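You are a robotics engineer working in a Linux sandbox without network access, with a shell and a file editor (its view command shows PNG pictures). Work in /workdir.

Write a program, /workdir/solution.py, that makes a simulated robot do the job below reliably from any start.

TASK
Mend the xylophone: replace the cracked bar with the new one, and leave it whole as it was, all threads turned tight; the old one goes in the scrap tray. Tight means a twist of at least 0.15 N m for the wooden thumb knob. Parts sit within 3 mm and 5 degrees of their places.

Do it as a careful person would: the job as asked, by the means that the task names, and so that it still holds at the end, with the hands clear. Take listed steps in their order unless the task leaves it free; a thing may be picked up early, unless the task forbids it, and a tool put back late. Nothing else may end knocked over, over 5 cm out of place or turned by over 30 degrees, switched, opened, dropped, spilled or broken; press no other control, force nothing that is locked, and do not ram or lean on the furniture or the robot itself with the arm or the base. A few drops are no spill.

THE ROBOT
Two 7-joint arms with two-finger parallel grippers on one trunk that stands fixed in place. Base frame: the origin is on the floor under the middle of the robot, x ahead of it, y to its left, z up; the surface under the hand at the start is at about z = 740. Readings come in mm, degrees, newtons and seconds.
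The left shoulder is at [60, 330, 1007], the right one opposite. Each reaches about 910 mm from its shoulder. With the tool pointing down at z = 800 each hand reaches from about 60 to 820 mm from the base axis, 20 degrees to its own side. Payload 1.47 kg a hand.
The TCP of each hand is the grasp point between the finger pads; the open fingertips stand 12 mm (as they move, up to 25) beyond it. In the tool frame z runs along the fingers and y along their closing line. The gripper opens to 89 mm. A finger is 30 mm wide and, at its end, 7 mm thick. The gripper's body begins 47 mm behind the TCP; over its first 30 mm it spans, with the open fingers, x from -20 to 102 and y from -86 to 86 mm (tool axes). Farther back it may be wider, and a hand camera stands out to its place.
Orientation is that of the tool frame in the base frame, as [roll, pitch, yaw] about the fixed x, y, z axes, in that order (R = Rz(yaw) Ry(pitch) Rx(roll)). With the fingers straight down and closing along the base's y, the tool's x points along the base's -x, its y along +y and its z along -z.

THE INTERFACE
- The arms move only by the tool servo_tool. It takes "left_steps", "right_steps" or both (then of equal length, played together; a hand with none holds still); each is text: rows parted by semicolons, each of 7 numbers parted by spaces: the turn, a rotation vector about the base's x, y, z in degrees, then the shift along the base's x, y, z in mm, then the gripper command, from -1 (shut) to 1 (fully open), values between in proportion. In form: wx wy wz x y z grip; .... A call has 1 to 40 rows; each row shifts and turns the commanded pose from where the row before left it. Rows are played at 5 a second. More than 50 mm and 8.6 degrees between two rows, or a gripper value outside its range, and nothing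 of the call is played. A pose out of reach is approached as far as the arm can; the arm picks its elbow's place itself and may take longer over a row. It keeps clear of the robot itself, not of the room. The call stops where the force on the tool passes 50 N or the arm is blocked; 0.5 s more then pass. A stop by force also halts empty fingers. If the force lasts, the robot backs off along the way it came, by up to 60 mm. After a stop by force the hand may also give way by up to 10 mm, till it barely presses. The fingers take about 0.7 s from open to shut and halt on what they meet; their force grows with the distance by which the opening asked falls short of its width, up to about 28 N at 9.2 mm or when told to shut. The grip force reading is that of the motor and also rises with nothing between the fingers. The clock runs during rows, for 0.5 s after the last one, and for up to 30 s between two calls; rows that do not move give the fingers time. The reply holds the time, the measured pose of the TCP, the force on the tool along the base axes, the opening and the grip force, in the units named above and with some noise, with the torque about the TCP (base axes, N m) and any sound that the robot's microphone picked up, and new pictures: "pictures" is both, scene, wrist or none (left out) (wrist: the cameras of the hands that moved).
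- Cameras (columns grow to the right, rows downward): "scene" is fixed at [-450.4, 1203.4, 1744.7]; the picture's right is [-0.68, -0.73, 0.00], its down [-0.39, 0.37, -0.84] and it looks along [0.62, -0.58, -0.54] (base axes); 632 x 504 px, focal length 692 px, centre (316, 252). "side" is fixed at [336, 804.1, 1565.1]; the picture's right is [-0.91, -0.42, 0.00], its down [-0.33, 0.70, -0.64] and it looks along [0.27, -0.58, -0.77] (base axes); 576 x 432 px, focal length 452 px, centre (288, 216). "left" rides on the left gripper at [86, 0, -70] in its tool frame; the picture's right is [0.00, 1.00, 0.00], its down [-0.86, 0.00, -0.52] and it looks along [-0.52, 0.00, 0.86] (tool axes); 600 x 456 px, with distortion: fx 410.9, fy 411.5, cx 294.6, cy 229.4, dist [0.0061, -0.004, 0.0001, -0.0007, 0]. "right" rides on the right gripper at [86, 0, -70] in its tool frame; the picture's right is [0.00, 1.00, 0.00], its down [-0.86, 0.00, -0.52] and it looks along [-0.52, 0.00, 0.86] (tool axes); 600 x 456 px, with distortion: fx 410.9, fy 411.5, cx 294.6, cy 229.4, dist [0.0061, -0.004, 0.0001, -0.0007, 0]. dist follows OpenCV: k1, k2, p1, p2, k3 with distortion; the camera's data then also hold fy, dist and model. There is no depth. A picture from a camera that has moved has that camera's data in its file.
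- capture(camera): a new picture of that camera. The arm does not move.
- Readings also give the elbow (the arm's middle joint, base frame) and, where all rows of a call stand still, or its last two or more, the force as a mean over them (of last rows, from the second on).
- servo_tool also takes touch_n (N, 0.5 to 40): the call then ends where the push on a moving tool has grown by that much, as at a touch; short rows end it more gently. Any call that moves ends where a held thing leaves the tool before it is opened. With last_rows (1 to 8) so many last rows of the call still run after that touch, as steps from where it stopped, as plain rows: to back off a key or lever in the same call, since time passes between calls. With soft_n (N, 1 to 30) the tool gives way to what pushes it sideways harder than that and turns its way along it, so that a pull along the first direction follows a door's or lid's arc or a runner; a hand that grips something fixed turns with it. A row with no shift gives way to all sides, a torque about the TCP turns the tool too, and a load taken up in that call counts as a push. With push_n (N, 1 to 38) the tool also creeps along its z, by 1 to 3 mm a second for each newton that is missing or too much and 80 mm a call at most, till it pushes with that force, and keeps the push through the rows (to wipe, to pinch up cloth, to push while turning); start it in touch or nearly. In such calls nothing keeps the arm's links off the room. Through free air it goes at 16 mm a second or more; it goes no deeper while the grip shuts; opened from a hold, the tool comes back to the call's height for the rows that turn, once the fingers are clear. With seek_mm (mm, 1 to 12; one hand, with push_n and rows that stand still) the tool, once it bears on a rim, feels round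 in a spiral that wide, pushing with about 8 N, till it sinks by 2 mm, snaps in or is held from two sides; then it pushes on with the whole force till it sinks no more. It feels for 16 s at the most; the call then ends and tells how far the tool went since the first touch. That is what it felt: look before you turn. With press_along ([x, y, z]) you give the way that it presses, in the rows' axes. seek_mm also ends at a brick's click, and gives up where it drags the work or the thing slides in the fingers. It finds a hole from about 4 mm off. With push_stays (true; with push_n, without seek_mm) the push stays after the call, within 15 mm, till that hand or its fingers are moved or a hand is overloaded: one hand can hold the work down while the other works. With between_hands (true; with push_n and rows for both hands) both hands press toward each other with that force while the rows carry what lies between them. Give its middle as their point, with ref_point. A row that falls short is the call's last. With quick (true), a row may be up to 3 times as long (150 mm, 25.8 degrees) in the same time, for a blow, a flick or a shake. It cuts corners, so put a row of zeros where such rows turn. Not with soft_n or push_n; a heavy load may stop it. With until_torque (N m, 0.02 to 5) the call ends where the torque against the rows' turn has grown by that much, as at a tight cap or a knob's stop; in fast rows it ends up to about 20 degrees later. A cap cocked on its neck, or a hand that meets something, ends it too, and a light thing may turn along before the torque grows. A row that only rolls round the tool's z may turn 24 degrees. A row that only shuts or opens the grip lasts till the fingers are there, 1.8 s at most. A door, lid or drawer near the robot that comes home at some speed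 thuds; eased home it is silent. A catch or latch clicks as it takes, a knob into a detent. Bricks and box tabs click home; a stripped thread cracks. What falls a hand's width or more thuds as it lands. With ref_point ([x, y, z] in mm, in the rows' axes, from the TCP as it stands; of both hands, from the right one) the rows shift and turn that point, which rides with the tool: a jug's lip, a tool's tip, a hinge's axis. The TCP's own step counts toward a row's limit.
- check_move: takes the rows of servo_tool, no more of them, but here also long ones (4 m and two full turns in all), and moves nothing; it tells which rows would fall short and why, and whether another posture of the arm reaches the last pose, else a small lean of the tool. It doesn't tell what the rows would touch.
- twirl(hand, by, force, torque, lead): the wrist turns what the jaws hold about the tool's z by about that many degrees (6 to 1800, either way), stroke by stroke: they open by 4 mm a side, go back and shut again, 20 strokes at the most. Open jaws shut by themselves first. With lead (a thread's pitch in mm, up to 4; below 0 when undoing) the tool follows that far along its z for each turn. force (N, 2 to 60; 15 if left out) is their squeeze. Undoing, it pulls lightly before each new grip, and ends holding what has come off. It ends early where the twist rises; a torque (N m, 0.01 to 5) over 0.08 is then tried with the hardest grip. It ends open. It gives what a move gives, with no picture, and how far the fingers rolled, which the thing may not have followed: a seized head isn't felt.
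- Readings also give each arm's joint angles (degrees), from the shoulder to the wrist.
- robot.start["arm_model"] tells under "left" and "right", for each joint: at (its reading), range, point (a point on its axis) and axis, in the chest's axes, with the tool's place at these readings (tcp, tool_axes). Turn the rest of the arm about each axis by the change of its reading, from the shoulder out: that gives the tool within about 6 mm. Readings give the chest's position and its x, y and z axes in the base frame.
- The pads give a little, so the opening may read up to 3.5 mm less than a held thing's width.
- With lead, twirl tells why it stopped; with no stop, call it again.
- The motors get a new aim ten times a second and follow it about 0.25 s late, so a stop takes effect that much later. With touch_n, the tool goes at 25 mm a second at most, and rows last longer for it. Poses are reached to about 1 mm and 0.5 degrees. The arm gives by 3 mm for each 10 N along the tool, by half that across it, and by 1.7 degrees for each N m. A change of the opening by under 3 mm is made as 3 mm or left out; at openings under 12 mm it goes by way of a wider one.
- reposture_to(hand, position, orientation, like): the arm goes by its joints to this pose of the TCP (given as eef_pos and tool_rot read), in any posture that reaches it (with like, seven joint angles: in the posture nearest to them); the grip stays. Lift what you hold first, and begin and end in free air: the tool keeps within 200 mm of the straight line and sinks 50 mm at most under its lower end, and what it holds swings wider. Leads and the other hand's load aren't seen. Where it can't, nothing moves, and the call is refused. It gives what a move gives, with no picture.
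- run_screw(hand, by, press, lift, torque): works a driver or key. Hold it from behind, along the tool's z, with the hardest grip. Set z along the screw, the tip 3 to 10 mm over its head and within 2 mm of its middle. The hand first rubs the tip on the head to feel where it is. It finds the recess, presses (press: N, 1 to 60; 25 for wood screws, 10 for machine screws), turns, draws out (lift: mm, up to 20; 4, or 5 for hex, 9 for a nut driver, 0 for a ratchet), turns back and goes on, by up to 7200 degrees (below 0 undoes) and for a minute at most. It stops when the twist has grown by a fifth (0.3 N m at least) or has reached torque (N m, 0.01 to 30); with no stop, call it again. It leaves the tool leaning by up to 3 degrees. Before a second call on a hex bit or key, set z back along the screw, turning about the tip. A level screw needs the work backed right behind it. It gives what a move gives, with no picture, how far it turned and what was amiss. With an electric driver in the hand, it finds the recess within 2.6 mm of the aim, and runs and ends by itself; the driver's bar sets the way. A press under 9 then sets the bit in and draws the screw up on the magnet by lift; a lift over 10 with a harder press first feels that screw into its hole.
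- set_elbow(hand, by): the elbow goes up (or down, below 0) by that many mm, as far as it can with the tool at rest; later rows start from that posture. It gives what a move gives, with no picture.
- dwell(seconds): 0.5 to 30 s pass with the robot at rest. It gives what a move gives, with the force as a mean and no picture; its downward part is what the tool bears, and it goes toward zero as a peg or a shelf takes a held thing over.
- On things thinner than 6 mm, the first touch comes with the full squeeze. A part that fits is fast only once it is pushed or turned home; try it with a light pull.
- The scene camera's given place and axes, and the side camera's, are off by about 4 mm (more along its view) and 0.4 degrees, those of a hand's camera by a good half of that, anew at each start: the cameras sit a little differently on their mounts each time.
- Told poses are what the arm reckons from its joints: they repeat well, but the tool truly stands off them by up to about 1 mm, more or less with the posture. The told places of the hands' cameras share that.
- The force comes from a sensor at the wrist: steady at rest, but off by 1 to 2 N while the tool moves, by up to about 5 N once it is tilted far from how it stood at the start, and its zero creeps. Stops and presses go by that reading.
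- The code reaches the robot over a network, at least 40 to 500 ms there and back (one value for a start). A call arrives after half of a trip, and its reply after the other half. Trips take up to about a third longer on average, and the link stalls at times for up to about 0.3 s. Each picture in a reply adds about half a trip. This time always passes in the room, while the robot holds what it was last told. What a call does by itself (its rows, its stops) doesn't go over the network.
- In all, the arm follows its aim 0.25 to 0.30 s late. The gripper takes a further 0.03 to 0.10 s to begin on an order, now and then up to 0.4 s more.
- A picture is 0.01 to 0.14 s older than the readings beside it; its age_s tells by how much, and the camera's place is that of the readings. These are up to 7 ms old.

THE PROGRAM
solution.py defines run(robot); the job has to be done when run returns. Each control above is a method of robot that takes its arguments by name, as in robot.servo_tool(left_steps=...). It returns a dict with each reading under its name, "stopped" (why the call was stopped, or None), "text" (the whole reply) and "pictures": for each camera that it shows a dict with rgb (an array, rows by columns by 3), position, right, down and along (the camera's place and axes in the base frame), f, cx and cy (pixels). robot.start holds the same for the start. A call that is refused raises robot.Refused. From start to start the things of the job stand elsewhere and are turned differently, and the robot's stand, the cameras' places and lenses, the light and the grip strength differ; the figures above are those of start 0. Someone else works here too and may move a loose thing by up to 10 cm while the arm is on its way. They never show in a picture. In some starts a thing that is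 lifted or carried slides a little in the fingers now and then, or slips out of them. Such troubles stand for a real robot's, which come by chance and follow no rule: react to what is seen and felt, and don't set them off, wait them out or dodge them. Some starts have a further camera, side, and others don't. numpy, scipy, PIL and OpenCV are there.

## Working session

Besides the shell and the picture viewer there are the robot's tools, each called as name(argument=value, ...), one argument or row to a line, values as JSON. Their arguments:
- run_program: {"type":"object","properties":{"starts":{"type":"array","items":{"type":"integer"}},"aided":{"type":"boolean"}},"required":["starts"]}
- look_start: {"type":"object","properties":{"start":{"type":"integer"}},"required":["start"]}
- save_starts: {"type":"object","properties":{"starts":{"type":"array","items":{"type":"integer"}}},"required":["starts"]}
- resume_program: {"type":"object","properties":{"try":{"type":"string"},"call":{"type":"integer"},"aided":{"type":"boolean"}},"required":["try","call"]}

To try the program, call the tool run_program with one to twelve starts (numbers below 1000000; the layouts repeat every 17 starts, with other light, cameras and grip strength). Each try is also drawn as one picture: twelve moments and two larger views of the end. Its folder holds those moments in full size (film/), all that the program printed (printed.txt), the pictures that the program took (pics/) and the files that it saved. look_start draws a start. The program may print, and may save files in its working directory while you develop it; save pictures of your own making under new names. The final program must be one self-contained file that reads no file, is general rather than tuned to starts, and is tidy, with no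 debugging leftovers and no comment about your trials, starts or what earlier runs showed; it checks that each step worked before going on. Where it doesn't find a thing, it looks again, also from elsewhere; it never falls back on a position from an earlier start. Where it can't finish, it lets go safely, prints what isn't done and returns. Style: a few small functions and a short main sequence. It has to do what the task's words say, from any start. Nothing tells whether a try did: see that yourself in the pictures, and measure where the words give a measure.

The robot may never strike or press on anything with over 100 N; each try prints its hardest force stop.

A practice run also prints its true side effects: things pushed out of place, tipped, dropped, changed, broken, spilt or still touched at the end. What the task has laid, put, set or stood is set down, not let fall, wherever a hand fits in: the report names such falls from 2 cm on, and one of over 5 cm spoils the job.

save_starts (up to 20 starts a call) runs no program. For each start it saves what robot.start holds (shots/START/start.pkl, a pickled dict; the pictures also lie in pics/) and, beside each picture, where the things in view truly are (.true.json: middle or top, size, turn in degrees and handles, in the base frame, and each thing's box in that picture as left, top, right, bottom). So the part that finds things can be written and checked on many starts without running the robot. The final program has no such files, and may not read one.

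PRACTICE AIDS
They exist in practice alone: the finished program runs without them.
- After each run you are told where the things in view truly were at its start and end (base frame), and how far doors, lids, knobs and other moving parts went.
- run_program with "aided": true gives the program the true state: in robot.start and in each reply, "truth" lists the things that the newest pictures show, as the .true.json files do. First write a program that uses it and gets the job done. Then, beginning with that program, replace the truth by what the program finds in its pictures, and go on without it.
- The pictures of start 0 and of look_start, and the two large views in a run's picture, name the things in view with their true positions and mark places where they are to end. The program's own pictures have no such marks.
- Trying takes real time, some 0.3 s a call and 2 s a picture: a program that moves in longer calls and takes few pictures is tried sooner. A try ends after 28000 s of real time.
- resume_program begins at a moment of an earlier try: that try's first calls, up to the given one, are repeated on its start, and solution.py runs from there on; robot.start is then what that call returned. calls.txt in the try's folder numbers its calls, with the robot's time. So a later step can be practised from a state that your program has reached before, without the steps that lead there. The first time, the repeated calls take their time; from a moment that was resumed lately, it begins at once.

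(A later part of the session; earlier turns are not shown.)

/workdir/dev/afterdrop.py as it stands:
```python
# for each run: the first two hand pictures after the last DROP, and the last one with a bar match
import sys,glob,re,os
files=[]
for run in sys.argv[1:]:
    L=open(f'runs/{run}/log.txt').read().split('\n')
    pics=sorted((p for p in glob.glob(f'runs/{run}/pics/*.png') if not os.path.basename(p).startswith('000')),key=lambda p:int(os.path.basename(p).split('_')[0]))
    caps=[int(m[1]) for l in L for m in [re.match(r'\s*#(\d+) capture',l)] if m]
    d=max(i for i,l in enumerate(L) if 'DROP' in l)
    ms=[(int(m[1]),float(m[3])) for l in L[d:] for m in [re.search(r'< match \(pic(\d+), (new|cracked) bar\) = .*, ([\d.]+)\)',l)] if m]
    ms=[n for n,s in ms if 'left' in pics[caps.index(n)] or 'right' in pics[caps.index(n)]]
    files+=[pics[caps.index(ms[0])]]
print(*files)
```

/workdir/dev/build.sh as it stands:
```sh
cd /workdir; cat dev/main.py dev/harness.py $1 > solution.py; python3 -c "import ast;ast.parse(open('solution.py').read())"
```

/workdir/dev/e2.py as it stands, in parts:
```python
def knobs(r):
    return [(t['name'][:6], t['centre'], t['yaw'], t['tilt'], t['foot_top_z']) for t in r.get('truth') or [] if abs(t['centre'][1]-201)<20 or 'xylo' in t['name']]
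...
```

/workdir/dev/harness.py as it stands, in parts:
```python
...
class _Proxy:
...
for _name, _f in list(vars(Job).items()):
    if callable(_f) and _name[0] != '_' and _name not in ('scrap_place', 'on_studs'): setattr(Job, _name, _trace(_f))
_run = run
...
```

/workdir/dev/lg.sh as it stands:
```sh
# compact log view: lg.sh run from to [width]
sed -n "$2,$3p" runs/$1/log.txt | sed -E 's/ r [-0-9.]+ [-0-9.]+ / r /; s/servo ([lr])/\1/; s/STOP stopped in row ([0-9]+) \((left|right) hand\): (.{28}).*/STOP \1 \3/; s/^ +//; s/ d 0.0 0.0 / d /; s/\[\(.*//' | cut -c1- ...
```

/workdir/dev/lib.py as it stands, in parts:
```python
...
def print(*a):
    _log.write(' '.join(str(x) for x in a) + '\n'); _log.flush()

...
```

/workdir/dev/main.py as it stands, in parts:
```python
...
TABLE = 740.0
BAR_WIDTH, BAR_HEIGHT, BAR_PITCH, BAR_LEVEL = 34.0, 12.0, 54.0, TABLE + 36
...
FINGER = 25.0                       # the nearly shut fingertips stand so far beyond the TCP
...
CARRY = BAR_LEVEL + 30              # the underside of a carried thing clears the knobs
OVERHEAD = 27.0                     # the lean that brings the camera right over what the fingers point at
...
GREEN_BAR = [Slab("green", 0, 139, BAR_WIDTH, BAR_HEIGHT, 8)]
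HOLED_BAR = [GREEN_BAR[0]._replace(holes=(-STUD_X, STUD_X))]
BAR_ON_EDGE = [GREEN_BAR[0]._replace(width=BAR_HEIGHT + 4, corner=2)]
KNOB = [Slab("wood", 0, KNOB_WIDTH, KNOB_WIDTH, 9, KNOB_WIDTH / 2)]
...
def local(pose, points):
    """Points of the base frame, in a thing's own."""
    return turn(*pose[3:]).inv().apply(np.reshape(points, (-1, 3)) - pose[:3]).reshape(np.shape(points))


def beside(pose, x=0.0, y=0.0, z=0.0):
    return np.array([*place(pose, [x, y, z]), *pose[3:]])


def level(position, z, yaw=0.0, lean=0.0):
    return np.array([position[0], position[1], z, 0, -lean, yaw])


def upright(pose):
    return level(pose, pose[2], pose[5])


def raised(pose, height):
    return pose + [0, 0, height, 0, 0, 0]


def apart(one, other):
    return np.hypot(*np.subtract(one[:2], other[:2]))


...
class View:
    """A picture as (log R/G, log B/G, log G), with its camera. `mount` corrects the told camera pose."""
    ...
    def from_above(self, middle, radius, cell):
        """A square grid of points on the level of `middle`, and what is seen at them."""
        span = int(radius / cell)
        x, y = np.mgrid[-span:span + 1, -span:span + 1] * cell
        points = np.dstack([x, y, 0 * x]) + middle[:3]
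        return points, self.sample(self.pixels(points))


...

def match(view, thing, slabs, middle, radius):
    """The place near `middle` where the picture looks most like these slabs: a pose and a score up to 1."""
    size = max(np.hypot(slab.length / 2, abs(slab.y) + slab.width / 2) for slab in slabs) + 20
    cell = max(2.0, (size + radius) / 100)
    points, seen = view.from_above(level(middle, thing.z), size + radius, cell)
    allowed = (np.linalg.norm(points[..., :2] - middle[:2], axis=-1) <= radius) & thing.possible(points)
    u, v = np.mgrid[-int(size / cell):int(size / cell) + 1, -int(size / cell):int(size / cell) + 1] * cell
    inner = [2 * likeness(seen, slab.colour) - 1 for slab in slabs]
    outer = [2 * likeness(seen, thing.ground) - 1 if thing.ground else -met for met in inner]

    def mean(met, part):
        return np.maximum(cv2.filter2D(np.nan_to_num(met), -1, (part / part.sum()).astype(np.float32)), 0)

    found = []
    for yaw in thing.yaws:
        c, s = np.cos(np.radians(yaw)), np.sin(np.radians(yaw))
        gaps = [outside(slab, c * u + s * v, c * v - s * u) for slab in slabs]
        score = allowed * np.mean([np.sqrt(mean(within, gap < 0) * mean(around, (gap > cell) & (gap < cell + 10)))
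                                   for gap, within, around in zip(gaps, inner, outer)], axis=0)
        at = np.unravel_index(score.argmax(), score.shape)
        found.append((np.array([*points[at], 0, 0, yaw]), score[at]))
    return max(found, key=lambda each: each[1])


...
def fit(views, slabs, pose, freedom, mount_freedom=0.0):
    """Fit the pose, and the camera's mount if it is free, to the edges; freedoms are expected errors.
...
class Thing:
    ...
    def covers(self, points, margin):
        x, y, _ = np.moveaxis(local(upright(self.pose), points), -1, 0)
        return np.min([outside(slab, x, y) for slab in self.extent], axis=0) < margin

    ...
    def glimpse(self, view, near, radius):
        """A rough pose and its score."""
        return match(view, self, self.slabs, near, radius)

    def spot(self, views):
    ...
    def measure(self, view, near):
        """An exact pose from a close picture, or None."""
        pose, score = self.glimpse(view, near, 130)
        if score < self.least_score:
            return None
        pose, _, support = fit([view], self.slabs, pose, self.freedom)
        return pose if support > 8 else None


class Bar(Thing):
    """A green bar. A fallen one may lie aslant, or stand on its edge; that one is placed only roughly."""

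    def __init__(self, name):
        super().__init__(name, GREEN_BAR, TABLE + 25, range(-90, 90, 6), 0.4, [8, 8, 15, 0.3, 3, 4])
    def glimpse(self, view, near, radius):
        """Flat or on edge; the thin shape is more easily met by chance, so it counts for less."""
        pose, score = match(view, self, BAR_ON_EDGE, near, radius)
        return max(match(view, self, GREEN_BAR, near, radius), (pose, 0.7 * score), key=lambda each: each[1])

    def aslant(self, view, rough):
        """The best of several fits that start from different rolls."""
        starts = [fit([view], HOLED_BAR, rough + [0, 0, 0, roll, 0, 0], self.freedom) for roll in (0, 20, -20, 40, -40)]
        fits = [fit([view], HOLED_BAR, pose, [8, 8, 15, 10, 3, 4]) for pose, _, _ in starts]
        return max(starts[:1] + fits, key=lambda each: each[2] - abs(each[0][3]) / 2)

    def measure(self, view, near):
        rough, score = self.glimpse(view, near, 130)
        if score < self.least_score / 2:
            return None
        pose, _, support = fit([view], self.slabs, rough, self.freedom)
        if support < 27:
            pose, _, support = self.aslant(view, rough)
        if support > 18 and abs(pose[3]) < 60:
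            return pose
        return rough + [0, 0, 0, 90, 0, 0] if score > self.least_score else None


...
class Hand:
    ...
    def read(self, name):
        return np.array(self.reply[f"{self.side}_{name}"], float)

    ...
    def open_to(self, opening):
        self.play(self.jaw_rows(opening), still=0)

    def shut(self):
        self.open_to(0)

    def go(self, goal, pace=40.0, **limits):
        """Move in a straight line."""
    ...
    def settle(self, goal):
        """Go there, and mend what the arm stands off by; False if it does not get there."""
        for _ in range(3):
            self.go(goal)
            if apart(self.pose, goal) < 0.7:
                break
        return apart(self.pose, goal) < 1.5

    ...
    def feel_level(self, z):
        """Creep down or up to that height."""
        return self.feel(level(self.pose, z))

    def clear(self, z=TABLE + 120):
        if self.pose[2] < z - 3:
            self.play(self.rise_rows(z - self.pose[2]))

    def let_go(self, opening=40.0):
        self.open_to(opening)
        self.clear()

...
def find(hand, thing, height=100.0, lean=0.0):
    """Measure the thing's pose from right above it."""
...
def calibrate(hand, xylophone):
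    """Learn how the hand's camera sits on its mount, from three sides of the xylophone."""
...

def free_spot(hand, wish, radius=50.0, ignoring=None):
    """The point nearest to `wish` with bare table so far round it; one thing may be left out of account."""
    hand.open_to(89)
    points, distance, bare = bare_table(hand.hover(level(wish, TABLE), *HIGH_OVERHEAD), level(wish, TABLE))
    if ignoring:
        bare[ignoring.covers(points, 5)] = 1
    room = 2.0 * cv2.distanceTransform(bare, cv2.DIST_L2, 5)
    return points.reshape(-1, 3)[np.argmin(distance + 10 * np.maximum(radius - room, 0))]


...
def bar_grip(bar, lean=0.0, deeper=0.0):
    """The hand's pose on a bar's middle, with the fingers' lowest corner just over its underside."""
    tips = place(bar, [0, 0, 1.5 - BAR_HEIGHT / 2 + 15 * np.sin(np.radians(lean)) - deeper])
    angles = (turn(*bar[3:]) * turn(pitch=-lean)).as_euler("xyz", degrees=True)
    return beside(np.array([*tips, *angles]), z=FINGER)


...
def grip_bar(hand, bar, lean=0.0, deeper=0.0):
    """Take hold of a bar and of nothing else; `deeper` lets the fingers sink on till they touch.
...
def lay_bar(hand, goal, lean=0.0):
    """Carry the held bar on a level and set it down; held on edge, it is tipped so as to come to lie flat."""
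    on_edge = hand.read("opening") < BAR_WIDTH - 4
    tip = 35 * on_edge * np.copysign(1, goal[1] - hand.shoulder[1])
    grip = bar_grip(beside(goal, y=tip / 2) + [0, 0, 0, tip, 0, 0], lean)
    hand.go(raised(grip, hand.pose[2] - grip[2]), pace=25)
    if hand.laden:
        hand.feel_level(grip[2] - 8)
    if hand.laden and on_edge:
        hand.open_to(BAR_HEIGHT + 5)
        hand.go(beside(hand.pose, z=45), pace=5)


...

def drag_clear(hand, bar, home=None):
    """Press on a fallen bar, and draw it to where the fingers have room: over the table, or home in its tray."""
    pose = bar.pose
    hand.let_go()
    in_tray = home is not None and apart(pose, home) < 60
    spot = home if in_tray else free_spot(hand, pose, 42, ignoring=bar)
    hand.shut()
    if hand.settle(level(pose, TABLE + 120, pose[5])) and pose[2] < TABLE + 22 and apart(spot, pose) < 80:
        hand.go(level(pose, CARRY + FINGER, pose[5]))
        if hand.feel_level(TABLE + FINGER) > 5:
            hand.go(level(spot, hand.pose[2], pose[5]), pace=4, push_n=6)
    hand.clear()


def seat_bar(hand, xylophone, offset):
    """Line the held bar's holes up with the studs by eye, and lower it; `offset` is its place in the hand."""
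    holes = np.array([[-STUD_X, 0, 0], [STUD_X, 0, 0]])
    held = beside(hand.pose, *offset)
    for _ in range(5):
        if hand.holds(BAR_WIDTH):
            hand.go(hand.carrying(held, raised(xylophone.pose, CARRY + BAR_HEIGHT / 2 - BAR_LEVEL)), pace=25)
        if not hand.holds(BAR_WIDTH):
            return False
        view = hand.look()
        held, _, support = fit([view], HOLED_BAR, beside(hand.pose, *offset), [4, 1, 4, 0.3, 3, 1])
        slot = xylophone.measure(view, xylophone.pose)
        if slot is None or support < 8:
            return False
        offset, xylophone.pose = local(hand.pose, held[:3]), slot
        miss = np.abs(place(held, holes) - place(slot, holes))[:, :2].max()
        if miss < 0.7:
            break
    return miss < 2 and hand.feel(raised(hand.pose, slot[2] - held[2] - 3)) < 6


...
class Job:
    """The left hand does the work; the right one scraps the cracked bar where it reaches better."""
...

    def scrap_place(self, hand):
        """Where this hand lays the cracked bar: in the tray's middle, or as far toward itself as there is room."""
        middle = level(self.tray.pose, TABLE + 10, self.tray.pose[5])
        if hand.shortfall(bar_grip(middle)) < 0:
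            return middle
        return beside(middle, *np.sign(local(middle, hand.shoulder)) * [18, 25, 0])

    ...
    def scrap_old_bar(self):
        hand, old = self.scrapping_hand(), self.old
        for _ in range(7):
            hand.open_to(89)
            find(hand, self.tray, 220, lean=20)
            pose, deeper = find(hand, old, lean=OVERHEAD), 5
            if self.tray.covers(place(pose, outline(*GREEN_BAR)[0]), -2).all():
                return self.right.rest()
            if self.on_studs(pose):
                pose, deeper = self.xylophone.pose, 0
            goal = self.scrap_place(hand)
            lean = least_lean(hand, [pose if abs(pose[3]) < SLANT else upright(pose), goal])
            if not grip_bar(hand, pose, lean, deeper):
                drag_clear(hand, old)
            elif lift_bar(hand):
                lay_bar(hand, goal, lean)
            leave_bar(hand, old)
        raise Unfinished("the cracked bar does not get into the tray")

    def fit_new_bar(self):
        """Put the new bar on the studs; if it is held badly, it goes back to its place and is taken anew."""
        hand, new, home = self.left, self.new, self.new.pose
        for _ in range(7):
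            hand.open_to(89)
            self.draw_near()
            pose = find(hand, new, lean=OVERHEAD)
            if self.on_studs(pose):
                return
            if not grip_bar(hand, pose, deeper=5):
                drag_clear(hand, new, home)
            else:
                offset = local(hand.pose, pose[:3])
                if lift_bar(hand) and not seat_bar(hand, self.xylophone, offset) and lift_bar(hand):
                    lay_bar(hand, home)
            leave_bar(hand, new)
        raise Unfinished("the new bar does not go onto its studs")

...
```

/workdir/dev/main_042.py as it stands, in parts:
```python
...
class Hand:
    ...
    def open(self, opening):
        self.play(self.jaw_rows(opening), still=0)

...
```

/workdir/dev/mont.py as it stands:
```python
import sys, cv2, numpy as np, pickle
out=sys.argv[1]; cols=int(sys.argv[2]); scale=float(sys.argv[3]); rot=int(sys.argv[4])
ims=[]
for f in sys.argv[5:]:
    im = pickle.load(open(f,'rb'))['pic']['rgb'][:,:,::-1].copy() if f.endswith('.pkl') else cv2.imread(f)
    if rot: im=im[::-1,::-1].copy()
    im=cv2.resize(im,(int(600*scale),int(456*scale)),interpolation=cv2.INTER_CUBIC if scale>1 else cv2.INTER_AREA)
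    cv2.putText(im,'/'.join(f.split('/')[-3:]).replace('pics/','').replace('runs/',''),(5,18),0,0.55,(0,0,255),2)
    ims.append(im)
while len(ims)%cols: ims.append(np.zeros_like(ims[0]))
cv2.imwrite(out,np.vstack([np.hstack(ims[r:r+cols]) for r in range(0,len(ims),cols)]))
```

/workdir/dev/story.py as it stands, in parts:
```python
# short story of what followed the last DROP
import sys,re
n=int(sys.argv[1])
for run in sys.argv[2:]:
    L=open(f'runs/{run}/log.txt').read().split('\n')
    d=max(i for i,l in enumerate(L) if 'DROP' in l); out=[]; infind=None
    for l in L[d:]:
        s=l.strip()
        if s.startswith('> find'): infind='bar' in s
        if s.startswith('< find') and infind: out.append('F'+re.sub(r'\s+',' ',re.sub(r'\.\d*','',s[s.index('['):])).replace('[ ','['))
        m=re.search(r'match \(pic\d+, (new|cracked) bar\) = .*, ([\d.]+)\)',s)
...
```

```bash
cd /workdir; cp dev/main_043.py solution.py; python3 dev/story.py 44 054_start302 054_start303 054_start306 054_start307; grep -B7 -A1 "50 N\|passed 50\|STOP.*limit" runs/054_start303/log.txt | sed -E 's/^ +//' | cut -c1-190 | head -20;  f() { ls runs/$1/pics/*_$2.png | sort -t/ -k4 -n | tail -$3 | head -$4; }; python3 dev/mont.py /tmp/m.png 4 0.55 1 $(f 054_start302 left 1 1) $(f 054_start303 left 1 1) $(f 054_start307 left 2 2) $(python3 dev/afterdrop.py 054_start302 054_start303 054_start306 054_start307)
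```

```text
start302 F[708 424 754 15 0 -10] z770 gripF z784 F[705 446 754 16 0 -10] z770 gripF z785 F[711 470 753 15 0 -11] z770 gripF z785 F[711 474 753 17 0 -11] z770 gripF z785 F[712 477 753 16 0 -11] z770 gripF z785 F[712 480 753 16 0 -11] z770 gripF z785 F[712 481 754 2 -0 -11] op38 gripF z785
start303 F[513 417 754 -16 0 17] z783 z778 SLIP gripF gripF z788 F[523 427 754 -15 0 18] z782 z777 gripF gripF z788 F[527 405 755 -18 0 20] z785 z780 SLIP gripF gripF z789 F[524 410 754 -15 0 21] z783 z778 z789 gripF gripF z789 F[524 415 754 -15 0 21] z783 op38 z778 SLIP gripF gripF z788 F[530 421 754 -14 0 21] z782 op38 z778 SLIP gripF gripF z788 F[527 426 754 -14 0 21]
start306 m.00 F[651 329 765 90 0 0 ] z806 op11 gripT gripT z808 liftF m.00 m.04 F[631 330 765 90 0 0 ] z806 op11 gripT gripT z807 liftF m.04 F[629 330 765 90 0 0 ] z806 op11 gripT gripT liftT seatF liftT z777 op17 lay F[660 566 755 -19 0 -8] z785 z779 gripF gripF z789 F[653 580 754 -16 0 -6] z782 z777 op4. SLIP gripF gripF z788 F[660 592 754 -14 0 -7]
start307 F[661 248 753 -30 0 1] z798 gripF gripF z787 F[653 261 746 -0 1 1] z776 gripF F[652 261 745 0 -1 1 ] z778 gripF F[652 261 745 0 -0 1 ] z778 gripF F[652 261 745 0 -1 1 ] z778 gripF F[652 261 745 0 -0 1 ] z770 gripF F[652 261 745 0 -1 1] z778 gripF
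#368 760.6 servo l 2 d 0.2 -1.5 0.2 -0.0 | p 519.9 422.0 803.1 r 164.6 0.0 21.2 J -22 14 6 -13 F 0.1 0.5 0.4 T 0.01 op 41.4 
#369 761.7 servo l 2 d 0.1 0.7 0.3 0.1 | p 520.4 423.2 804.5 r 164.6 0.7 21.3 J -22 15 6 -13 F -0.1 0.5 0.2 T 0.0 op 41.4 
#370 764.7 servo l 15 d 2.7 -9.2 -34.8 0.0 | p 521.5 417.0 783.0 r 164.6 0.8 21.2 J -21 18 6 -13 F -0.2 0.6 0.5 T 0.02 op 41.4 STOP stopped in row 11 (left hand): the force on the tool chang
> grip_bar (left, [524.4 410.1 790. 0. -0. 21.3], 0.00) {'deeper': 45}
#371 765.6 servo l 1 d 0.0 0.0 0.0 0.0 | p 521.9 417.3 783.2 r 164.6 0.7 21.3 J -21 18 6 -14 F -0.1 0.6 0.6 T 0.02 op 41.4 
#372 767.0 servo l 4 d 2.5 -7.2 57.3 -0.1 | p 524.8 410.1 840.1 r -179.9 0.0 21.4 J -10 10 0 12 F -0.2 0.5 0.1 T 0.02 op 41.4 
#373 773.1 servo l 30 d -0.4 0.0 -74.6 0.0 | p 524.6 409.8 778.0 r -179.8 0.0 21.4 J -10 18 0 12 F -0.4 0.3 1.7 T 0.03 op 38.8 STOP stopped in row 27 (left hand): the force on the tool chang
#374 774.6 servo l 1 d 0.0 0.0 0.0 0.0 | p 530.5 409.0 789.2 r -179.9 -0.7 21.2 J -10 17 0 12 F -0.5 0.6 1.2 T 0.01 op 0.0 STOP stopped in row 1 (left hand): the force on the tool passed its
< grip_bar  = False
```

View /tmp/m.png

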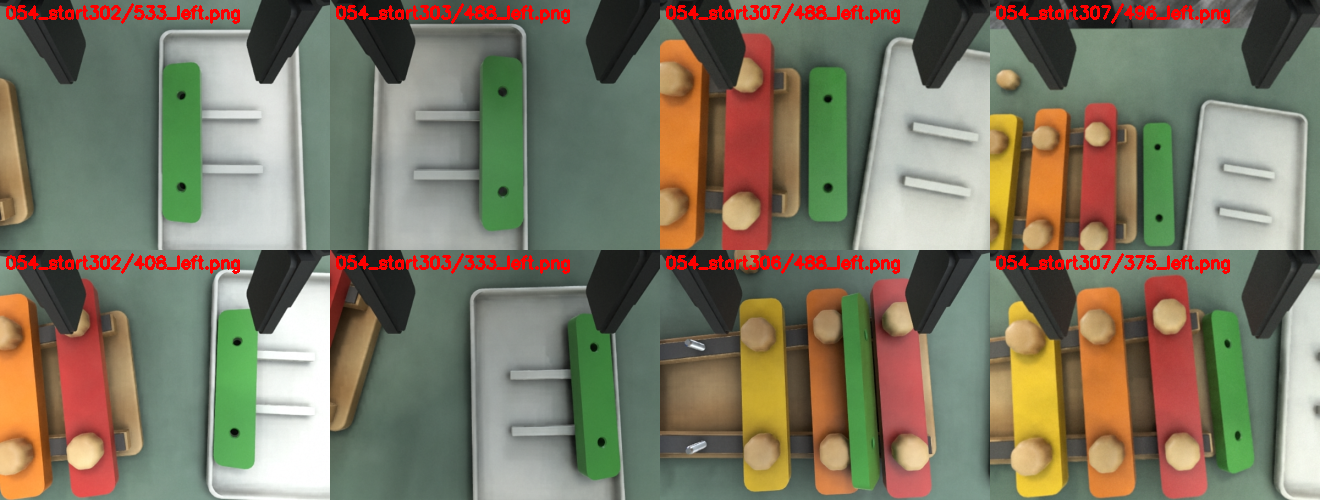

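```bash
cd /workdir; grep -n "DROP" -A4 runs/054_start302/log.txt | tail -5 | cut -c1-120; cat > dev/e_wedge.py <<'EOF'

def run(robot):
    robot = _Proxy(robot); job = Job(robot); h = job.left
    h.jaws = 40 / 44.5 - 1
    job.xylophone.pose = np.array([691, 136, 776, 0, 0, 0.])
    calibrate(h, job.xylophone)
    bar = job.new; bar.pose = np.array([708, 424, 765, 0, 0, -10.])
    for off, force in ((-15, 2), (-15, 4), (-5, 1.5), (-18, 1)):
        h.open_to(89)
        pose = find(h, bar, lean=OVERHEAD)
        print('before', off, force, pose)
        if abs(pose[3]) < 5 and pose[2] > 756: break
        s = np.sign(pose[3])
        h.shut()
        at = beside(upright(pose), y=s * off)
        h.settle(level(at, CARRY + FINGER, pose[5])); h.feel_level(TABLE + FINGER)
        h.go(beside(upright(h.pose), y=s * 12), pace=2, push_n=force)
        h.clear()
    h.open_to(89)
    print('end', find(h, bar, lean=OVERHEAD))
EOF
sh dev/build.sh dev/e_wedge.py
```

```text
827:DROP new bar 80 [703.2 362.8 834.4   0.    0.   -7.6]
828-> leave_bar (left, new bar) 
829- #354 776.7 servo l 1 d 0.0 0.0 0.0 0.0 | p 703.2 363.3 834.3 r 180.0 0.0 -7.6 J -6 41 4 -8 F -0.7 0.5 0.0 T 0.01 op
830- #355 778.2 servo l 3 d 0.0 0.0 25.7 0.0 | p 703.3 363.2 860.2 r 180.0 0.0 -7.6 J -6 40 4 -8 F -0.7 0.4 -0.1 T 0.0 o
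831-< leave_bar  = None
```

resume_program(
  try="054_start302",
  call=355,
)

```text
start 302: the program ran to its end; ended at 880 s after 46 calls; force stops 0; side effects: none; picture: runs/055_start302/film.png
truly, at the start (base frame, mm): toy xylophone middle [711.0, 184.0, 765.0], turned -90.0 degrees; red bar middle [711.0, 292.0, 776.0], turned -90.0 degrees; orange bar middle [711.0, 238.0, 776.0], turned -90.0 degrees; yellow bar middle [711.0, 184.0, 776.0], turned -90.0 degrees; new bar middle [710.0, 469.0, 758.0], turned -100.0 degrees; blue bar middle [711.0, 76.0, 776.0], turned -90.0 degrees; wooden thumb knob middle [662.0, 292.0, 790.0], turned -90.0 degrees; wooden thumb knob middle [761.0, 292.0, 790.0], turned -90.0 degrees; wooden thumb knob middle [665.0, 238.0, 790.0], turned -90.0 degrees; wooden thumb knob middle [758.0, 238.0, 790.0], turned -90.0 degrees; wooden thumb knob middle [668.0, 184.0, 790.0], turned -90.0 degrees; wooden thumb knob middle [755.0, 184.0, 790.0], turned -90.0 degrees; wooden thumb knob middle [671.0, 130.0, 790.0], turned -90.0 degrees; wooden thumb knob middle [752.0, 130.0, 790.0], turned -90.0 degrees; wooden thumb knob middle [674.0, 76.0, 790.0], turned -90.0 degrees; wooden thumb knob middle [749.0, 76.0, 790.0], turned -90.0 degrees
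truly, at the end (base frame, mm): toy xylophone middle [691.0, 190.0, 765.0], turned -90.0 degrees; red bar middle [691.0, 298.0, 776.0], turned -90.0 degrees; orange bar middle [691.0, 244.0, 776.0], turned -90.0 degrees; yellow bar middle [691.0, 190.0, 776.0], turned -90.0 degrees; new bar middle [712.0, 442.0, 755.0], turned 80.0 degrees; blue bar middle [691.0, 82.0, 776.0], turned -90.0 degrees; wooden thumb knob middle [641.0, 297.0, 790.0], turned -90.0 degrees; wooden thumb knob middle [741.0, 298.0, 790.0], turned -90.0 degrees; wooden thumb knob middle [644.0, 243.0, 790.0], turned -90.0 degrees; wooden thumb knob middle [738.0, 244.0, 790.0], turned -90.0 degrees; wooden thumb knob middle [648.0, 189.0, 790.0], turned -90.0 degrees; wooden thumb knob middle [735.0, 190.0, 790.0], turned -90.0 degrees; wooden thumb knob middle [562.0, 105.0, 748.0], turned 52.0 degrees; wooden thumb knob middle [562.0, 169.0, 748.0], turned 54.0 degrees; wooden thumb knob middle [654.0, 81.0, 790.0], turned -90.0 degrees; wooden thumb knob middle [728.0, 82.0, 790.0], turned -90.0 degrees
before -15 2 [708.5 425.  754.1  15.6   0.5 -10.6]
before -15 4 [710.1 429.5 754.   15.3   0.6 -10.4]
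before -5 1.5 [710.7 434.2 754.2  14.9   0.1 -10.4]
before -18 1 [710.8 438.1 754.   13.5   0.3 -10.2]
end [711.4 442.2 754.4  14.6   0.5 -10.2]
```

```bash
cd /workdir; cp dev/main_043.py solution.py; sh dev/lg.sh 055_start302 1 400 150 | grep -A1 'STOP' | grep -v '^--'; python3 dev/mont.py /tmp/m.png 5 0.48 1 $(ls runs/055_start302/pics/*_left.png | sort -t/ -k4 -n | tail -5)
```

```text
#17 815.7 l 27 d -66.8 0.0 | p 706.5 410.6 781.9 r -10.7 J -9 47 3 -16 F -1.2 0.2 0.6 T 0.01 op 0.0 STOP 22 the force on the tool change
#18 818.2 l 8 d 2.2 11.8 0.0 0.0 | p 707.8 422.3 784.1 r -10.7 J -10 48 3 -17 F -1.2 -1.3 3.5 T 0.0 op 0.0 
#25 834.3 l 27 d -66.3 0.0 | p 707.6 414.6 781.7 r -10.3 J -9 48 2 -16 F -0.7 0.0 0.5 T 0.0 op 0.0 STOP 22 the force on the tool change
#26 836.8 l 8 d 2.1 11.8 0.0 0.0 | p 710.9 424.9 783.4 r -10.3 J -10 48 2 -17 F -0.6 -2.0 5.1 T 0.02 op 0.0 
#33 853.0 l 27 d -65.9 0.0 | p 710.5 429.2 784.7 r -10.2 J -9 48 1 -18 F -1.0 -0.1 0.5 T 0.01 op 0.0 STOP 22 the force on the tool change
#34 855.3 l 7 d 2.1 11.8 0.0 0.0 | p 712.2 440.7 787.2 r -10.2 J -10 49 1 -19 F -0.6 -0.9 2.7 T -0.01 op 0.0 
#41 872.1 l 27 d -65.9 0.0 | p 708.2 420.5 780.8 r -10.0 J -8 48 1 -17 F -1.2 0.1 0.4 T 0.01 op 0.0 STOP 24 the force on the tool change
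#42 874.5 l 8 d 2.1 11.8 0.0 0.0 | p 709.8 432.2 783.2 r -10.0 J -9 48 0 -18 F -1.7 -1.0 2.6 T 0.01 op 0.0 
```

View /tmp/m.png

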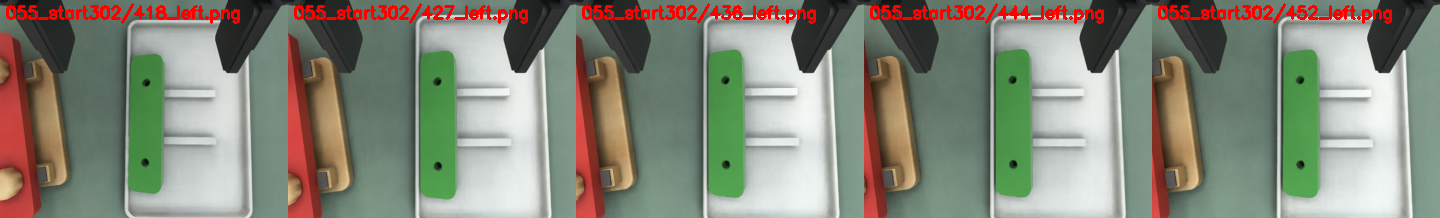

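```bash
cd /workdir; sed -e "s/d=max(i for i,l in enumerate(L) if 'DROP' in l)/run,k=run.split(':') if 0 else (run,int(sys.argv[2])); d=[i for i,l in enumerate(L) if 'DROP' in l][k]/" -e "s/sys.argv\[2:\]/sys.argv[3:]/" dev/story.py > dev/story2.py; python3 dev/story2.py 40 2 054_start306;  python3 dev/story2.py 60 3 054_start306; python3 dev/story2.py 90 -1 054_start306 | cut -c420-; python3 dev/story2.py 40 -1 054_start309; python3 dev/story2.py 50 3 054_start309; python3 dev/story2.py 50 5 054_start309
```

```text
start306 F[643 514 753 14 0 -8] z782 z778 op3. SLIP gripF gripF z788 F[646 512 754 14 0 -8] z782 z777 SLIP gripF gripF z788 F[644 499 756 -23 0 -8] z776 op34 gripT liftT z798 seatT m.39 F[642 201 775 0 -0 -0] m.39 F[642 201 775 0 -1 -0] op34 gripT liftT F[643 425 745 0 -1 -1] z773 gripF z776 F[652 441 745 -0 -0 -3] z764 op34 gripT liftT SLIP seatF
start306 F[643 425 745 0 -1 -1] z773 gripF z776 F[652 441 745 -0 -0 -3] z764 op34 gripT liftT SLIP seatF liftF m.00 m.00 m.20 F[636 337 765 90 0 0 ] z806 op11 gripT gripT liftT seatF liftT z777 op17 lay F[665 584 754 -15 0 -9] gripF z784 F[655 565 753 -14 0 -9] z769 gripF z780 F[654 529 757 0 -0 -4 ] z776 op34 gripT liftT z794 seatT m.39 F[642 202 775 -0 -0 0] m.39 F[642 202 775 0 -0 0] op34 gripT liftT m.00 F[651 329 765 90 0 0 ] z806 op11 gripT gripT z808 liftF m.00 m.04 F[631 330 765 90 0 0 ] z806 op11
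4 seatT
start309 F[651 313 745 0 -2 5] z777 gripF z776 F[655 307 745 0 -0 5] z770 gripF z776 F[655 307 745 0 -0 5] z770 gripF z776 F[656 306 745 0 0 5] z764 op34 gripT liftT z795 seatT m.39 F[631 74 775 -0 -0 -7]
start309 m.00 m.03 F[628 159 765 90 0 -6 ] z806 op11 gripT gripT z809 liftF m.05 F[634 166 783 5 1 -7] z809 gripF m.00 F[621 154 765 90 0 -6 ] z819 gripF gripF m.04 F[624 157 765 90 0 -6 ] z806 op11 gripT gripT liftT seatF liftT z786 op17 lay F[653 421 756 0 -0 -3] z776 op34 gripT liftT z795 seatT m.39 F[631 71 775 0 -0 -6] m.39 F[631 71 775 0 0 -6] op34 gripT liftT F[636 305 745 0 -1 10] z770 op34 gripT liftT z800
start309 m.13 m.00 m.05 F[625 211 765 90 0 -6 ] z821 gripF gripF m.05 F[624 209 765 90 0 -6 ] z821 gripF gripF m.05 F[622 210 765 90 0 -6 ] z822 gripF gripF m.05 F[629 208 765 90 0 -6 ] z806 op11 gripT gripT liftT seatF liftT z786 op17 lay F[647 420 756 0 -0 -2] z776 op34 gripT liftT z795 seatT m.39 F[630 71 775 -0 -0 -6] m.39 F[630 72 775 0 -0 -6] op34 gripT liftT m.37 F[633 212 787 52 0 -6] z806 op11 gripT gripT liftT
```

```bash
cd /workdir; python3 - <<'EOF'
s=open('dev/main.py').read()
def rep(a,b,n=1):
    global s
    assert s.count(a)==n,a
    s=s.replace(a,b)
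rep('''def match(view, thing, slabs, middle, radius):
    """The place near `middle` where the picture looks most like these slabs: a pose and a score up to 1."""
''','''def match(view, thing, slabs, middle, radius):
    """Where, near `middle` and on its level, the picture looks most like these slabs: a pose and a score up to 1."""
''')
rep("view.from_above(level(middle, thing.z), size + radius, cell)","view.from_above(middle, size + radius, cell)")
rep("        return match(view, self, self.slabs, near, radius)\n","        return match(view, self, self.slabs, level(near, self.z), radius)\n")
rep('''        """Flat or on edge; the thin shape is more easily met by chance, so it counts for less."""
        pose, score = match(view, self, BAR_ON_EDGE, near, radius)
        return max(match(view, self, GREEN_BAR, near, radius), (pose, 0.7 * score), key=lambda each: each[1])
''','''        """Flat, or on edge on the table or on the rails; a thin shape is more easily met by chance."""
        feet = TABLE, BAR_LEVEL - BAR_HEIGHT / 2
        on_edge = [match(view, self, BAR_ON_EDGE, level(near, foot + BAR_WIDTH), radius) for foot in feet]
        on_edge = [(raised(pose, -BAR_WIDTH / 2), 0.7 * score) for pose, score in on_edge]
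        return max(super().glimpse(view, near, radius), *on_edge, key=lambda each: each[1])
''')
rep("BAR_HEIGHT + 4, corner=2","BAR_HEIGHT + 2, corner=2")
a=s.index('def drag_clear'); b=s.index('def seat_bar')
s=s[:a]+'''def drag_clear(hand, bar, tray):
    """Press on a bar that lies low, and draw it to where the fingers have room: to its tray's middle if it is in it."""
    pose = bar.pose
    hand.let_go()
    spot = tray if apart(pose, tray) < 70 else free_spot(hand, pose, 42, dragged=bar)
    hand.shut()
    if hand.settle(level(pose, TABLE + 100, pose[5])) and pose[2] < TABLE + 22 and hand.feel_level(TABLE + FINGER) > 5:
        hand.go(level(spot, hand.pose[2], pose[5]), pace=4, push_n=6)


'''+s[b:]
rep('''def free_spot(hand, wish, radius=50.0, ignoring=None):
    """The point nearest to `wish` with bare table so far round it; one thing may be left out of account."""
''','''def free_spot(hand, wish, radius=50.0, dragged=None):
    """The point nearest to `wish` with bare table so far round it. A dragged bar makes way, but not toward the card."""
''')
rep('''    if ignoring:
        bare[ignoring.covers(points, 5)] = 1
''','''    if dragged:
        bare[dragged.covers(points, 5)] = 1
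        bare[points[..., 0] > wish[0] + 70] = 0
''')
rep("drag_clear(hand, old)","drag_clear(hand, old, self.tray.pose)")
rep("for _ in range(7):","for _ in range(10):",2)
open('dev/main.py','w').write(s)
EOF
cat > dev/t_edge.py <<'EOF'
import sys,json,glob,numpy as np,re
from PIL import Image
sys.path.insert(0,'dev'); from main import *
np.set_printoptions(precision=0,suppress=True)
cases=[(f'runs/{p}',n) for p,n in [('053_start309/pics/463_left.png',[640,190]),('053_start301/pics/544_left.png',[615,150]),('053_start300/pics/514_left.png',[530,200]),('053_start305/pics/515_left.png',[635,130]),('053_start306/pics/337_left.png',[645,520]),('053_start308/pics/395_left.png',[610,50]),('053_start302/pics/188_left.png',[690,100])]]
for run in ('054_start309','054_start306'):
    L=open(f'runs/{run}/log.txt').read().split('\n')
    pics=sorted((p for p in glob.glob(f'runs/{run}/pics/*.png') if '/000' not in p),key=lambda p:int(p.split('/')[-1].split('_')[0]))
    caps=[int(m[1]) for l in L for m in [re.match(r'\s*#(\d+) capture',l)] if m]; last=None
    for l in L:
        m=re.match(r'\s*#(\d+) capture',l)
        if m: last=int(m[1])
        if '< find' in l and ' 90. ' in l: cases.append((pics[caps.index(last)],[float(x) for x in re.findall(r'[-\d.]+',l[l.index('['):])[:2]]))
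for f,near in cases:
    d=json.load(open(f[:-3]+'json')); d['rgb']=np.array(Image.open(f).convert('RGB'))
    v=View(d); b=Bar('b'); p,s=b.glimpse(v,np.array(near),130)
    print(f[9:],np.array(near),p,'%.2f'%s,b.measure(v,np.array(near)))
EOF
python3 dev/t_edge.py; awk 'length>120' dev/main.py
```

```text
start309/pics/463_left.png [640 190] [642. 208. 757.   0.   0. -12.] 0.50 [642. 208. 757.  90.   0. -12.]
start301/pics/544_left.png [615 150] [615. 183. 757.   0.   0.   0.] 0.56 [615. 183. 757.  90.   0.   0.]
start300/pics/514_left.png [530 200] [528. 260. 765.   0.   0.  -6.] 0.79 [528. 260. 765.  90.   0.  -6.]
start305/pics/515_left.png [635 130] [648. 152. 765.   0.   0.   0.] 0.78 [637. 147. 789.  48.   0.  -0.]
start306/pics/337_left.png [645 520] [649. 551. 757.   0.   0.  -6.] 0.55 [649. 551. 757.  90.   0.  -6.]
start308/pics/395_left.png [610  50] [617. 112. 765.   0.   0.   0.] 0.59 [617. 112. 765.  90.   0.   0.]
start302/pics/188_left.png [690 100] [683. 120. 765.   0.   0.   0.] 0.76 [690. 117. 780.  38.   0.   1.]
start309/pics/313_left.png [628. 159.] [632. 157. 757.   0.   0.  -6.] 0.56 [632. 157. 757.  90.   0.  -6.]
start309/pics/344_left.png [621. 155.] [637. 153. 757.   0.   0.  -6.] 0.64 [636. 164. 786.  -9.  -2.  -7.]
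start309/pics/362_left.png [624. 157.] [633. 155. 757.   0.   0.  -6.] 0.65 [629. 147. 758.   0.  -3.  -7.]
start309/pics/463_left.png [625. 211.] [629. 209. 757.   0.   0.  -6.] 0.65 [629. 209. 757.  90.   0.  -6.]
start309/pics/483_left.png [625. 210.] [636. 208. 757.   0.   0.  -6.] 0.64 [636. 208. 757.  90.   0.  -6.]
start309/pics/501_left.png [623. 210.] [632. 208. 757.   0.   0.  -6.] 0.65 [632. 208. 757.  90.   0.  -6.]
start309/pics/519_left.png [629. 209.] [629. 209. 757.   0.   0.  -6.] 0.66 [629. 209. 757.  90.   0.  -6.]
start306/pics/386_left.png [636. 337.] [641. 337. 757.   0.   0.   0.] 0.62 [641. 337. 757.  90.   0.   0.]
start306/pics/490_left.png [652. 329.] [650. 327. 765.   0.   0.   0.] 0.57 [650. 327. 765.  90.   0.   0.]
start306/pics/508_left.png [631. 330.] [633. 328. 757.   0.   0.   0.] 0.63 [633. 328. 757.  90.   0.   0.]
start306/pics/521_left.png [630. 330.] [634. 328. 757.   0.   0.   0.] 0.60 [634. 328. 757.  90.   0.   0.]
```

```bash
cd /workdir; python3 - <<'EOF'
s=open('dev/main.py').read()
def rep(a,b,n=1):
    global s
    assert s.count(a)==n,a
    s=s.replace(a,b)
rep('''    """Where, near `middle` and on its level, the picture looks most like these slabs: a pose and a score up to 1."""
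''','''    """The place near `middle` where the picture looks most like these slabs: a pose and a score up to 1."""
''')
rep("view.from_above(middle, size + radius, cell)","view.from_above(level(middle, thing.z), size + radius, cell)")
rep("match(view, self, self.slabs, level(near, self.z), radius)","match(view, self, self.slabs, near, radius)")
a=s.index('        """Flat, or on edge on the table'); b=s.index('    def aslant')
s=s[:a]+'''        """Flat or on edge; the thin shape is more easily met by chance, so it counts for less."""
        pose, score = match(view, self, BAR_ON_EDGE, near, radius)
        return max(super().glimpse(view, near, radius), (rolled(pose, 90), 0.7 * score), key=lambda each: each[1])

'''+s[b:]
rep("BAR_HEIGHT + 2, corner=2","BAR_HEIGHT + 4, corner=2")
rep('''def apart(one, other):''','''def rolled(pose, angle):
    return pose + [0, 0, 0, angle, 0, 0]


def apart(one, other):''')
rep('''        starts = [fit([view], HOLED_BAR, rough + [0, 0, 0, roll, 0, 0], self.freedom) for roll in (0, 20, -20, 40, -40)]
''','''        starts = [fit([view], HOLED_BAR, rolled(rough, roll), self.freedom) for roll in (0, 20, -20, 40, -40)]
''')
rep('''        if score < self.least_score / 2:
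            return None
        pose, _, support = fit([view], self.slabs, rough, self.freedom)
        if support < 27:
            pose, _, support = self.aslant(view, rough)
        if support > 18 and abs(pose[3]) < 60:
            return pose
        return rough + [0, 0, 0, 90, 0, 0] if score > self.least_score else None
''','''        if score < self.least_score:
            return None
        if rough[3] == 0:
            pose, _, support = fit([view], self.slabs, rough, self.freedom)
            if support < 27:
                pose, _, support = self.aslant(view, rough)
            if support > 18 and abs(pose[3]) < 60:
                return pose
        return rolled(upright(rough), 90)
''')
rep("bar_grip(beside(goal, y=tip / 2) + [0, 0, 0, tip, 0, 0], lean)","bar_grip(rolled(beside(goal, y=tip / 2), tip), lean)")
rep('''    if hand.settle(level(pose, TABLE + 100, pose[5])) and pose[2] < TABLE + 22 and hand.feel_level(TABLE + FINGER) > 5:
''','''    if hand.settle(level(pose, TABLE + 110, pose[5])) and 5 < hand.feel_level(TABLE + FINGER) < 30:
''')
rep('''    def scrap_place(self, hand):''','''    def grip_place(self, bar):
        """Where to take a bar: at its middle, but on the xylophone midway between the rows of knobs."""
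        x = local(self.xylophone.pose, bar[:3])[0]
        return beside(bar, x=-x) if self.xylophone.covers(bar[:3], 5) and abs(x) < 30 else bar

    def scrap_place(self, hand):''')
rep("if not grip_bar(hand, pose, lean, deeper):","if not grip_bar(hand, self.grip_place(pose), lean, deeper):")
rep("if not grip_bar(hand, pose, deeper=5):","if not grip_bar(hand, self.grip_place(pose), deeper=5):")
open('dev/main.py','w').write(s)
EOF
sed -i "s/'scrap_place', 'on_studs'/'scrap_place', 'on_studs', 'grip_place'/" dev/harness.py
python3 dev/t_edge.py | cut -d'[' -f1,3-; awk 'length>120' dev/main.py; cat > dev/t_regress.py <<'EOF'
# compare the bar measurements of the old and the new code on all close pictures of some runs
import sys,json,glob,numpy as np,re
from PIL import Image
from multiprocessing import Pool
sys.path.insert(0,'dev'); import main
np.set_printoptions(precision=0,suppress=True)
cases=[]
for run in glob.glob('runs/054_*')+glob.glob('runs/053_*'):
    L=open(f'{run}/log.txt').read().split('\n')
    pics=sorted((p for p in glob.glob(f'{run}/pics/*.png') if '/000' not in p),key=lambda p:int(p.split('/')[-1].split('_')[0]))
    caps=[int(m[1]) for l in L for m in [re.match(r'\s*#(\d+) capture',l)] if m]; last=None; bar=False
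    for l in L:
        m=re.match(r'\s*#(\d+) capture',l)
        if m: last=int(m[1])
        if '> find' in l: bar=' bar' in l
        if '< find' in l and bar and '[' in l: cases.append((pics[caps.index(last)],np.array([float(x) for x in re.findall(r'[-\d.]+',l[l.index('['):])])))
def one(c):
    f,old=c
    d=json.load(open(f[:-3]+'json')); d['rgb']=np.array(Image.open(f).convert('RGB'))
    v=main.View(d); return main.Bar('b').glimpse(v,old,60)
with Pool(4) as P: R=P.map(one,cases)
flat=[s for (f,o),(p,s) in zip(cases,R) if abs(o[3])<10]
print(len(cases),'flat',len(flat),'min scores',np.sort(flat)[:6].round(2).tolist())
for (f,o),(p,s) in zip(cases,R):
    if (abs(o[3])<28 and p[3]) or s<0.45: print(f[5:],o,p,'%.2f'%s)
EOF
nproc; timeout 550 python3 dev/t_regress.py
```

```text
start309/pics/463_left.png [647. 208. 765.  90.   0.  -6.] 0.52 [647. 208. 765.  90.   0.  -6.]
start301/pics/544_left.png [617. 185. 765.  90.   0.   0.] 0.66 [617. 185. 765.  90.   0.   0.]
start300/pics/514_left.png [528. 260. 765.   0.   0.  -6.] 0.79 [528. 260. 765.  90.   0.  -6.]
start305/pics/515_left.png [648. 152. 765.   0.   0.   0.] 0.78 [637. 147. 789.  48.   0.  -0.]
start306/pics/337_left.png [649. 553. 765.  90.   0.  -6.] 0.58 [649. 553. 765.  90.   0.  -6.]
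start308/pics/395_left.png [617. 112. 765.   0.   0.   0.] 0.59 [617. 112. 765.  90.   0.   0.]
start302/pics/188_left.png [683. 120. 765.   0.   0.   0.] 0.76 [690. 117. 780.  38.   0.   1.]
start309/pics/313_left.png [630. 157. 765.  90.   0.  -6.] 0.53 [630. 157. 765.  90.   0.  -6.]
start309/pics/344_left.png [628. 153. 765.  90.   0.  -6.] 0.61 [628. 153. 765.  90.   0.  -6.]
start309/pics/362_left.png [631. 155. 765.  90.   0.  -6.] 0.60 [631. 155. 765.  90.   0.  -6.]
start309/pics/463_left.png [629. 209. 765.  90.   0.  -6.] 0.62 [629. 209. 765.  90.   0.  -6.]
start309/pics/483_left.png [625. 210. 765.  90.   0.  -6.] 0.63 [625. 210. 765.  90.   0.  -6.]
start309/pics/501_left.png [625. 210. 765.  90.   0.  -6.] 0.62 [625. 210. 765.  90.   0.  -6.]
start309/pics/519_left.png [627. 209. 765.  90.   0.  -6.] 0.64 [627. 209. 765.  90.   0.  -6.]
start306/pics/386_left.png [639. 337. 765.  90.   0.   0.] 0.65 [639. 337. 765.  90.   0.   0.]
start306/pics/490_left.png [650. 327. 765.   0.   0.   0.] 0.57 [650. 327. 765.  90.   0.   0.]
start306/pics/508_left.png [633. 328. 765.  90.   0.   0.] 0.67 [633. 328. 765.  90.   0.   0.]
start306/pics/521_left.png [630. 328. 765.  90.   0.   0.] 0.67 [630. 328. 765.  90.   0.   0.]
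2
469 flat 358 min scores [0.5899999737739563, 0.6100000143051147, 0.6200000047683716, 0.6299999952316284, 0.6600000262260437, 0.6600000262260437]
054_start309/pics/326_left.png [634. 166. 783.   6.   1.  -7.] [626. 156. 765.  90.   0.  -6.] 0.61
053_start301/pics/601_left.png [590. 120. 774.  -2.  -0.   0.] [584. 112. 765.  90.   0.   0.] 0.66
```

```bash
cd /workdir; cp dev/main.py dev/main_056.py; sh dev/build.sh dev/e_drop2.py
```

```text
(no output)
```

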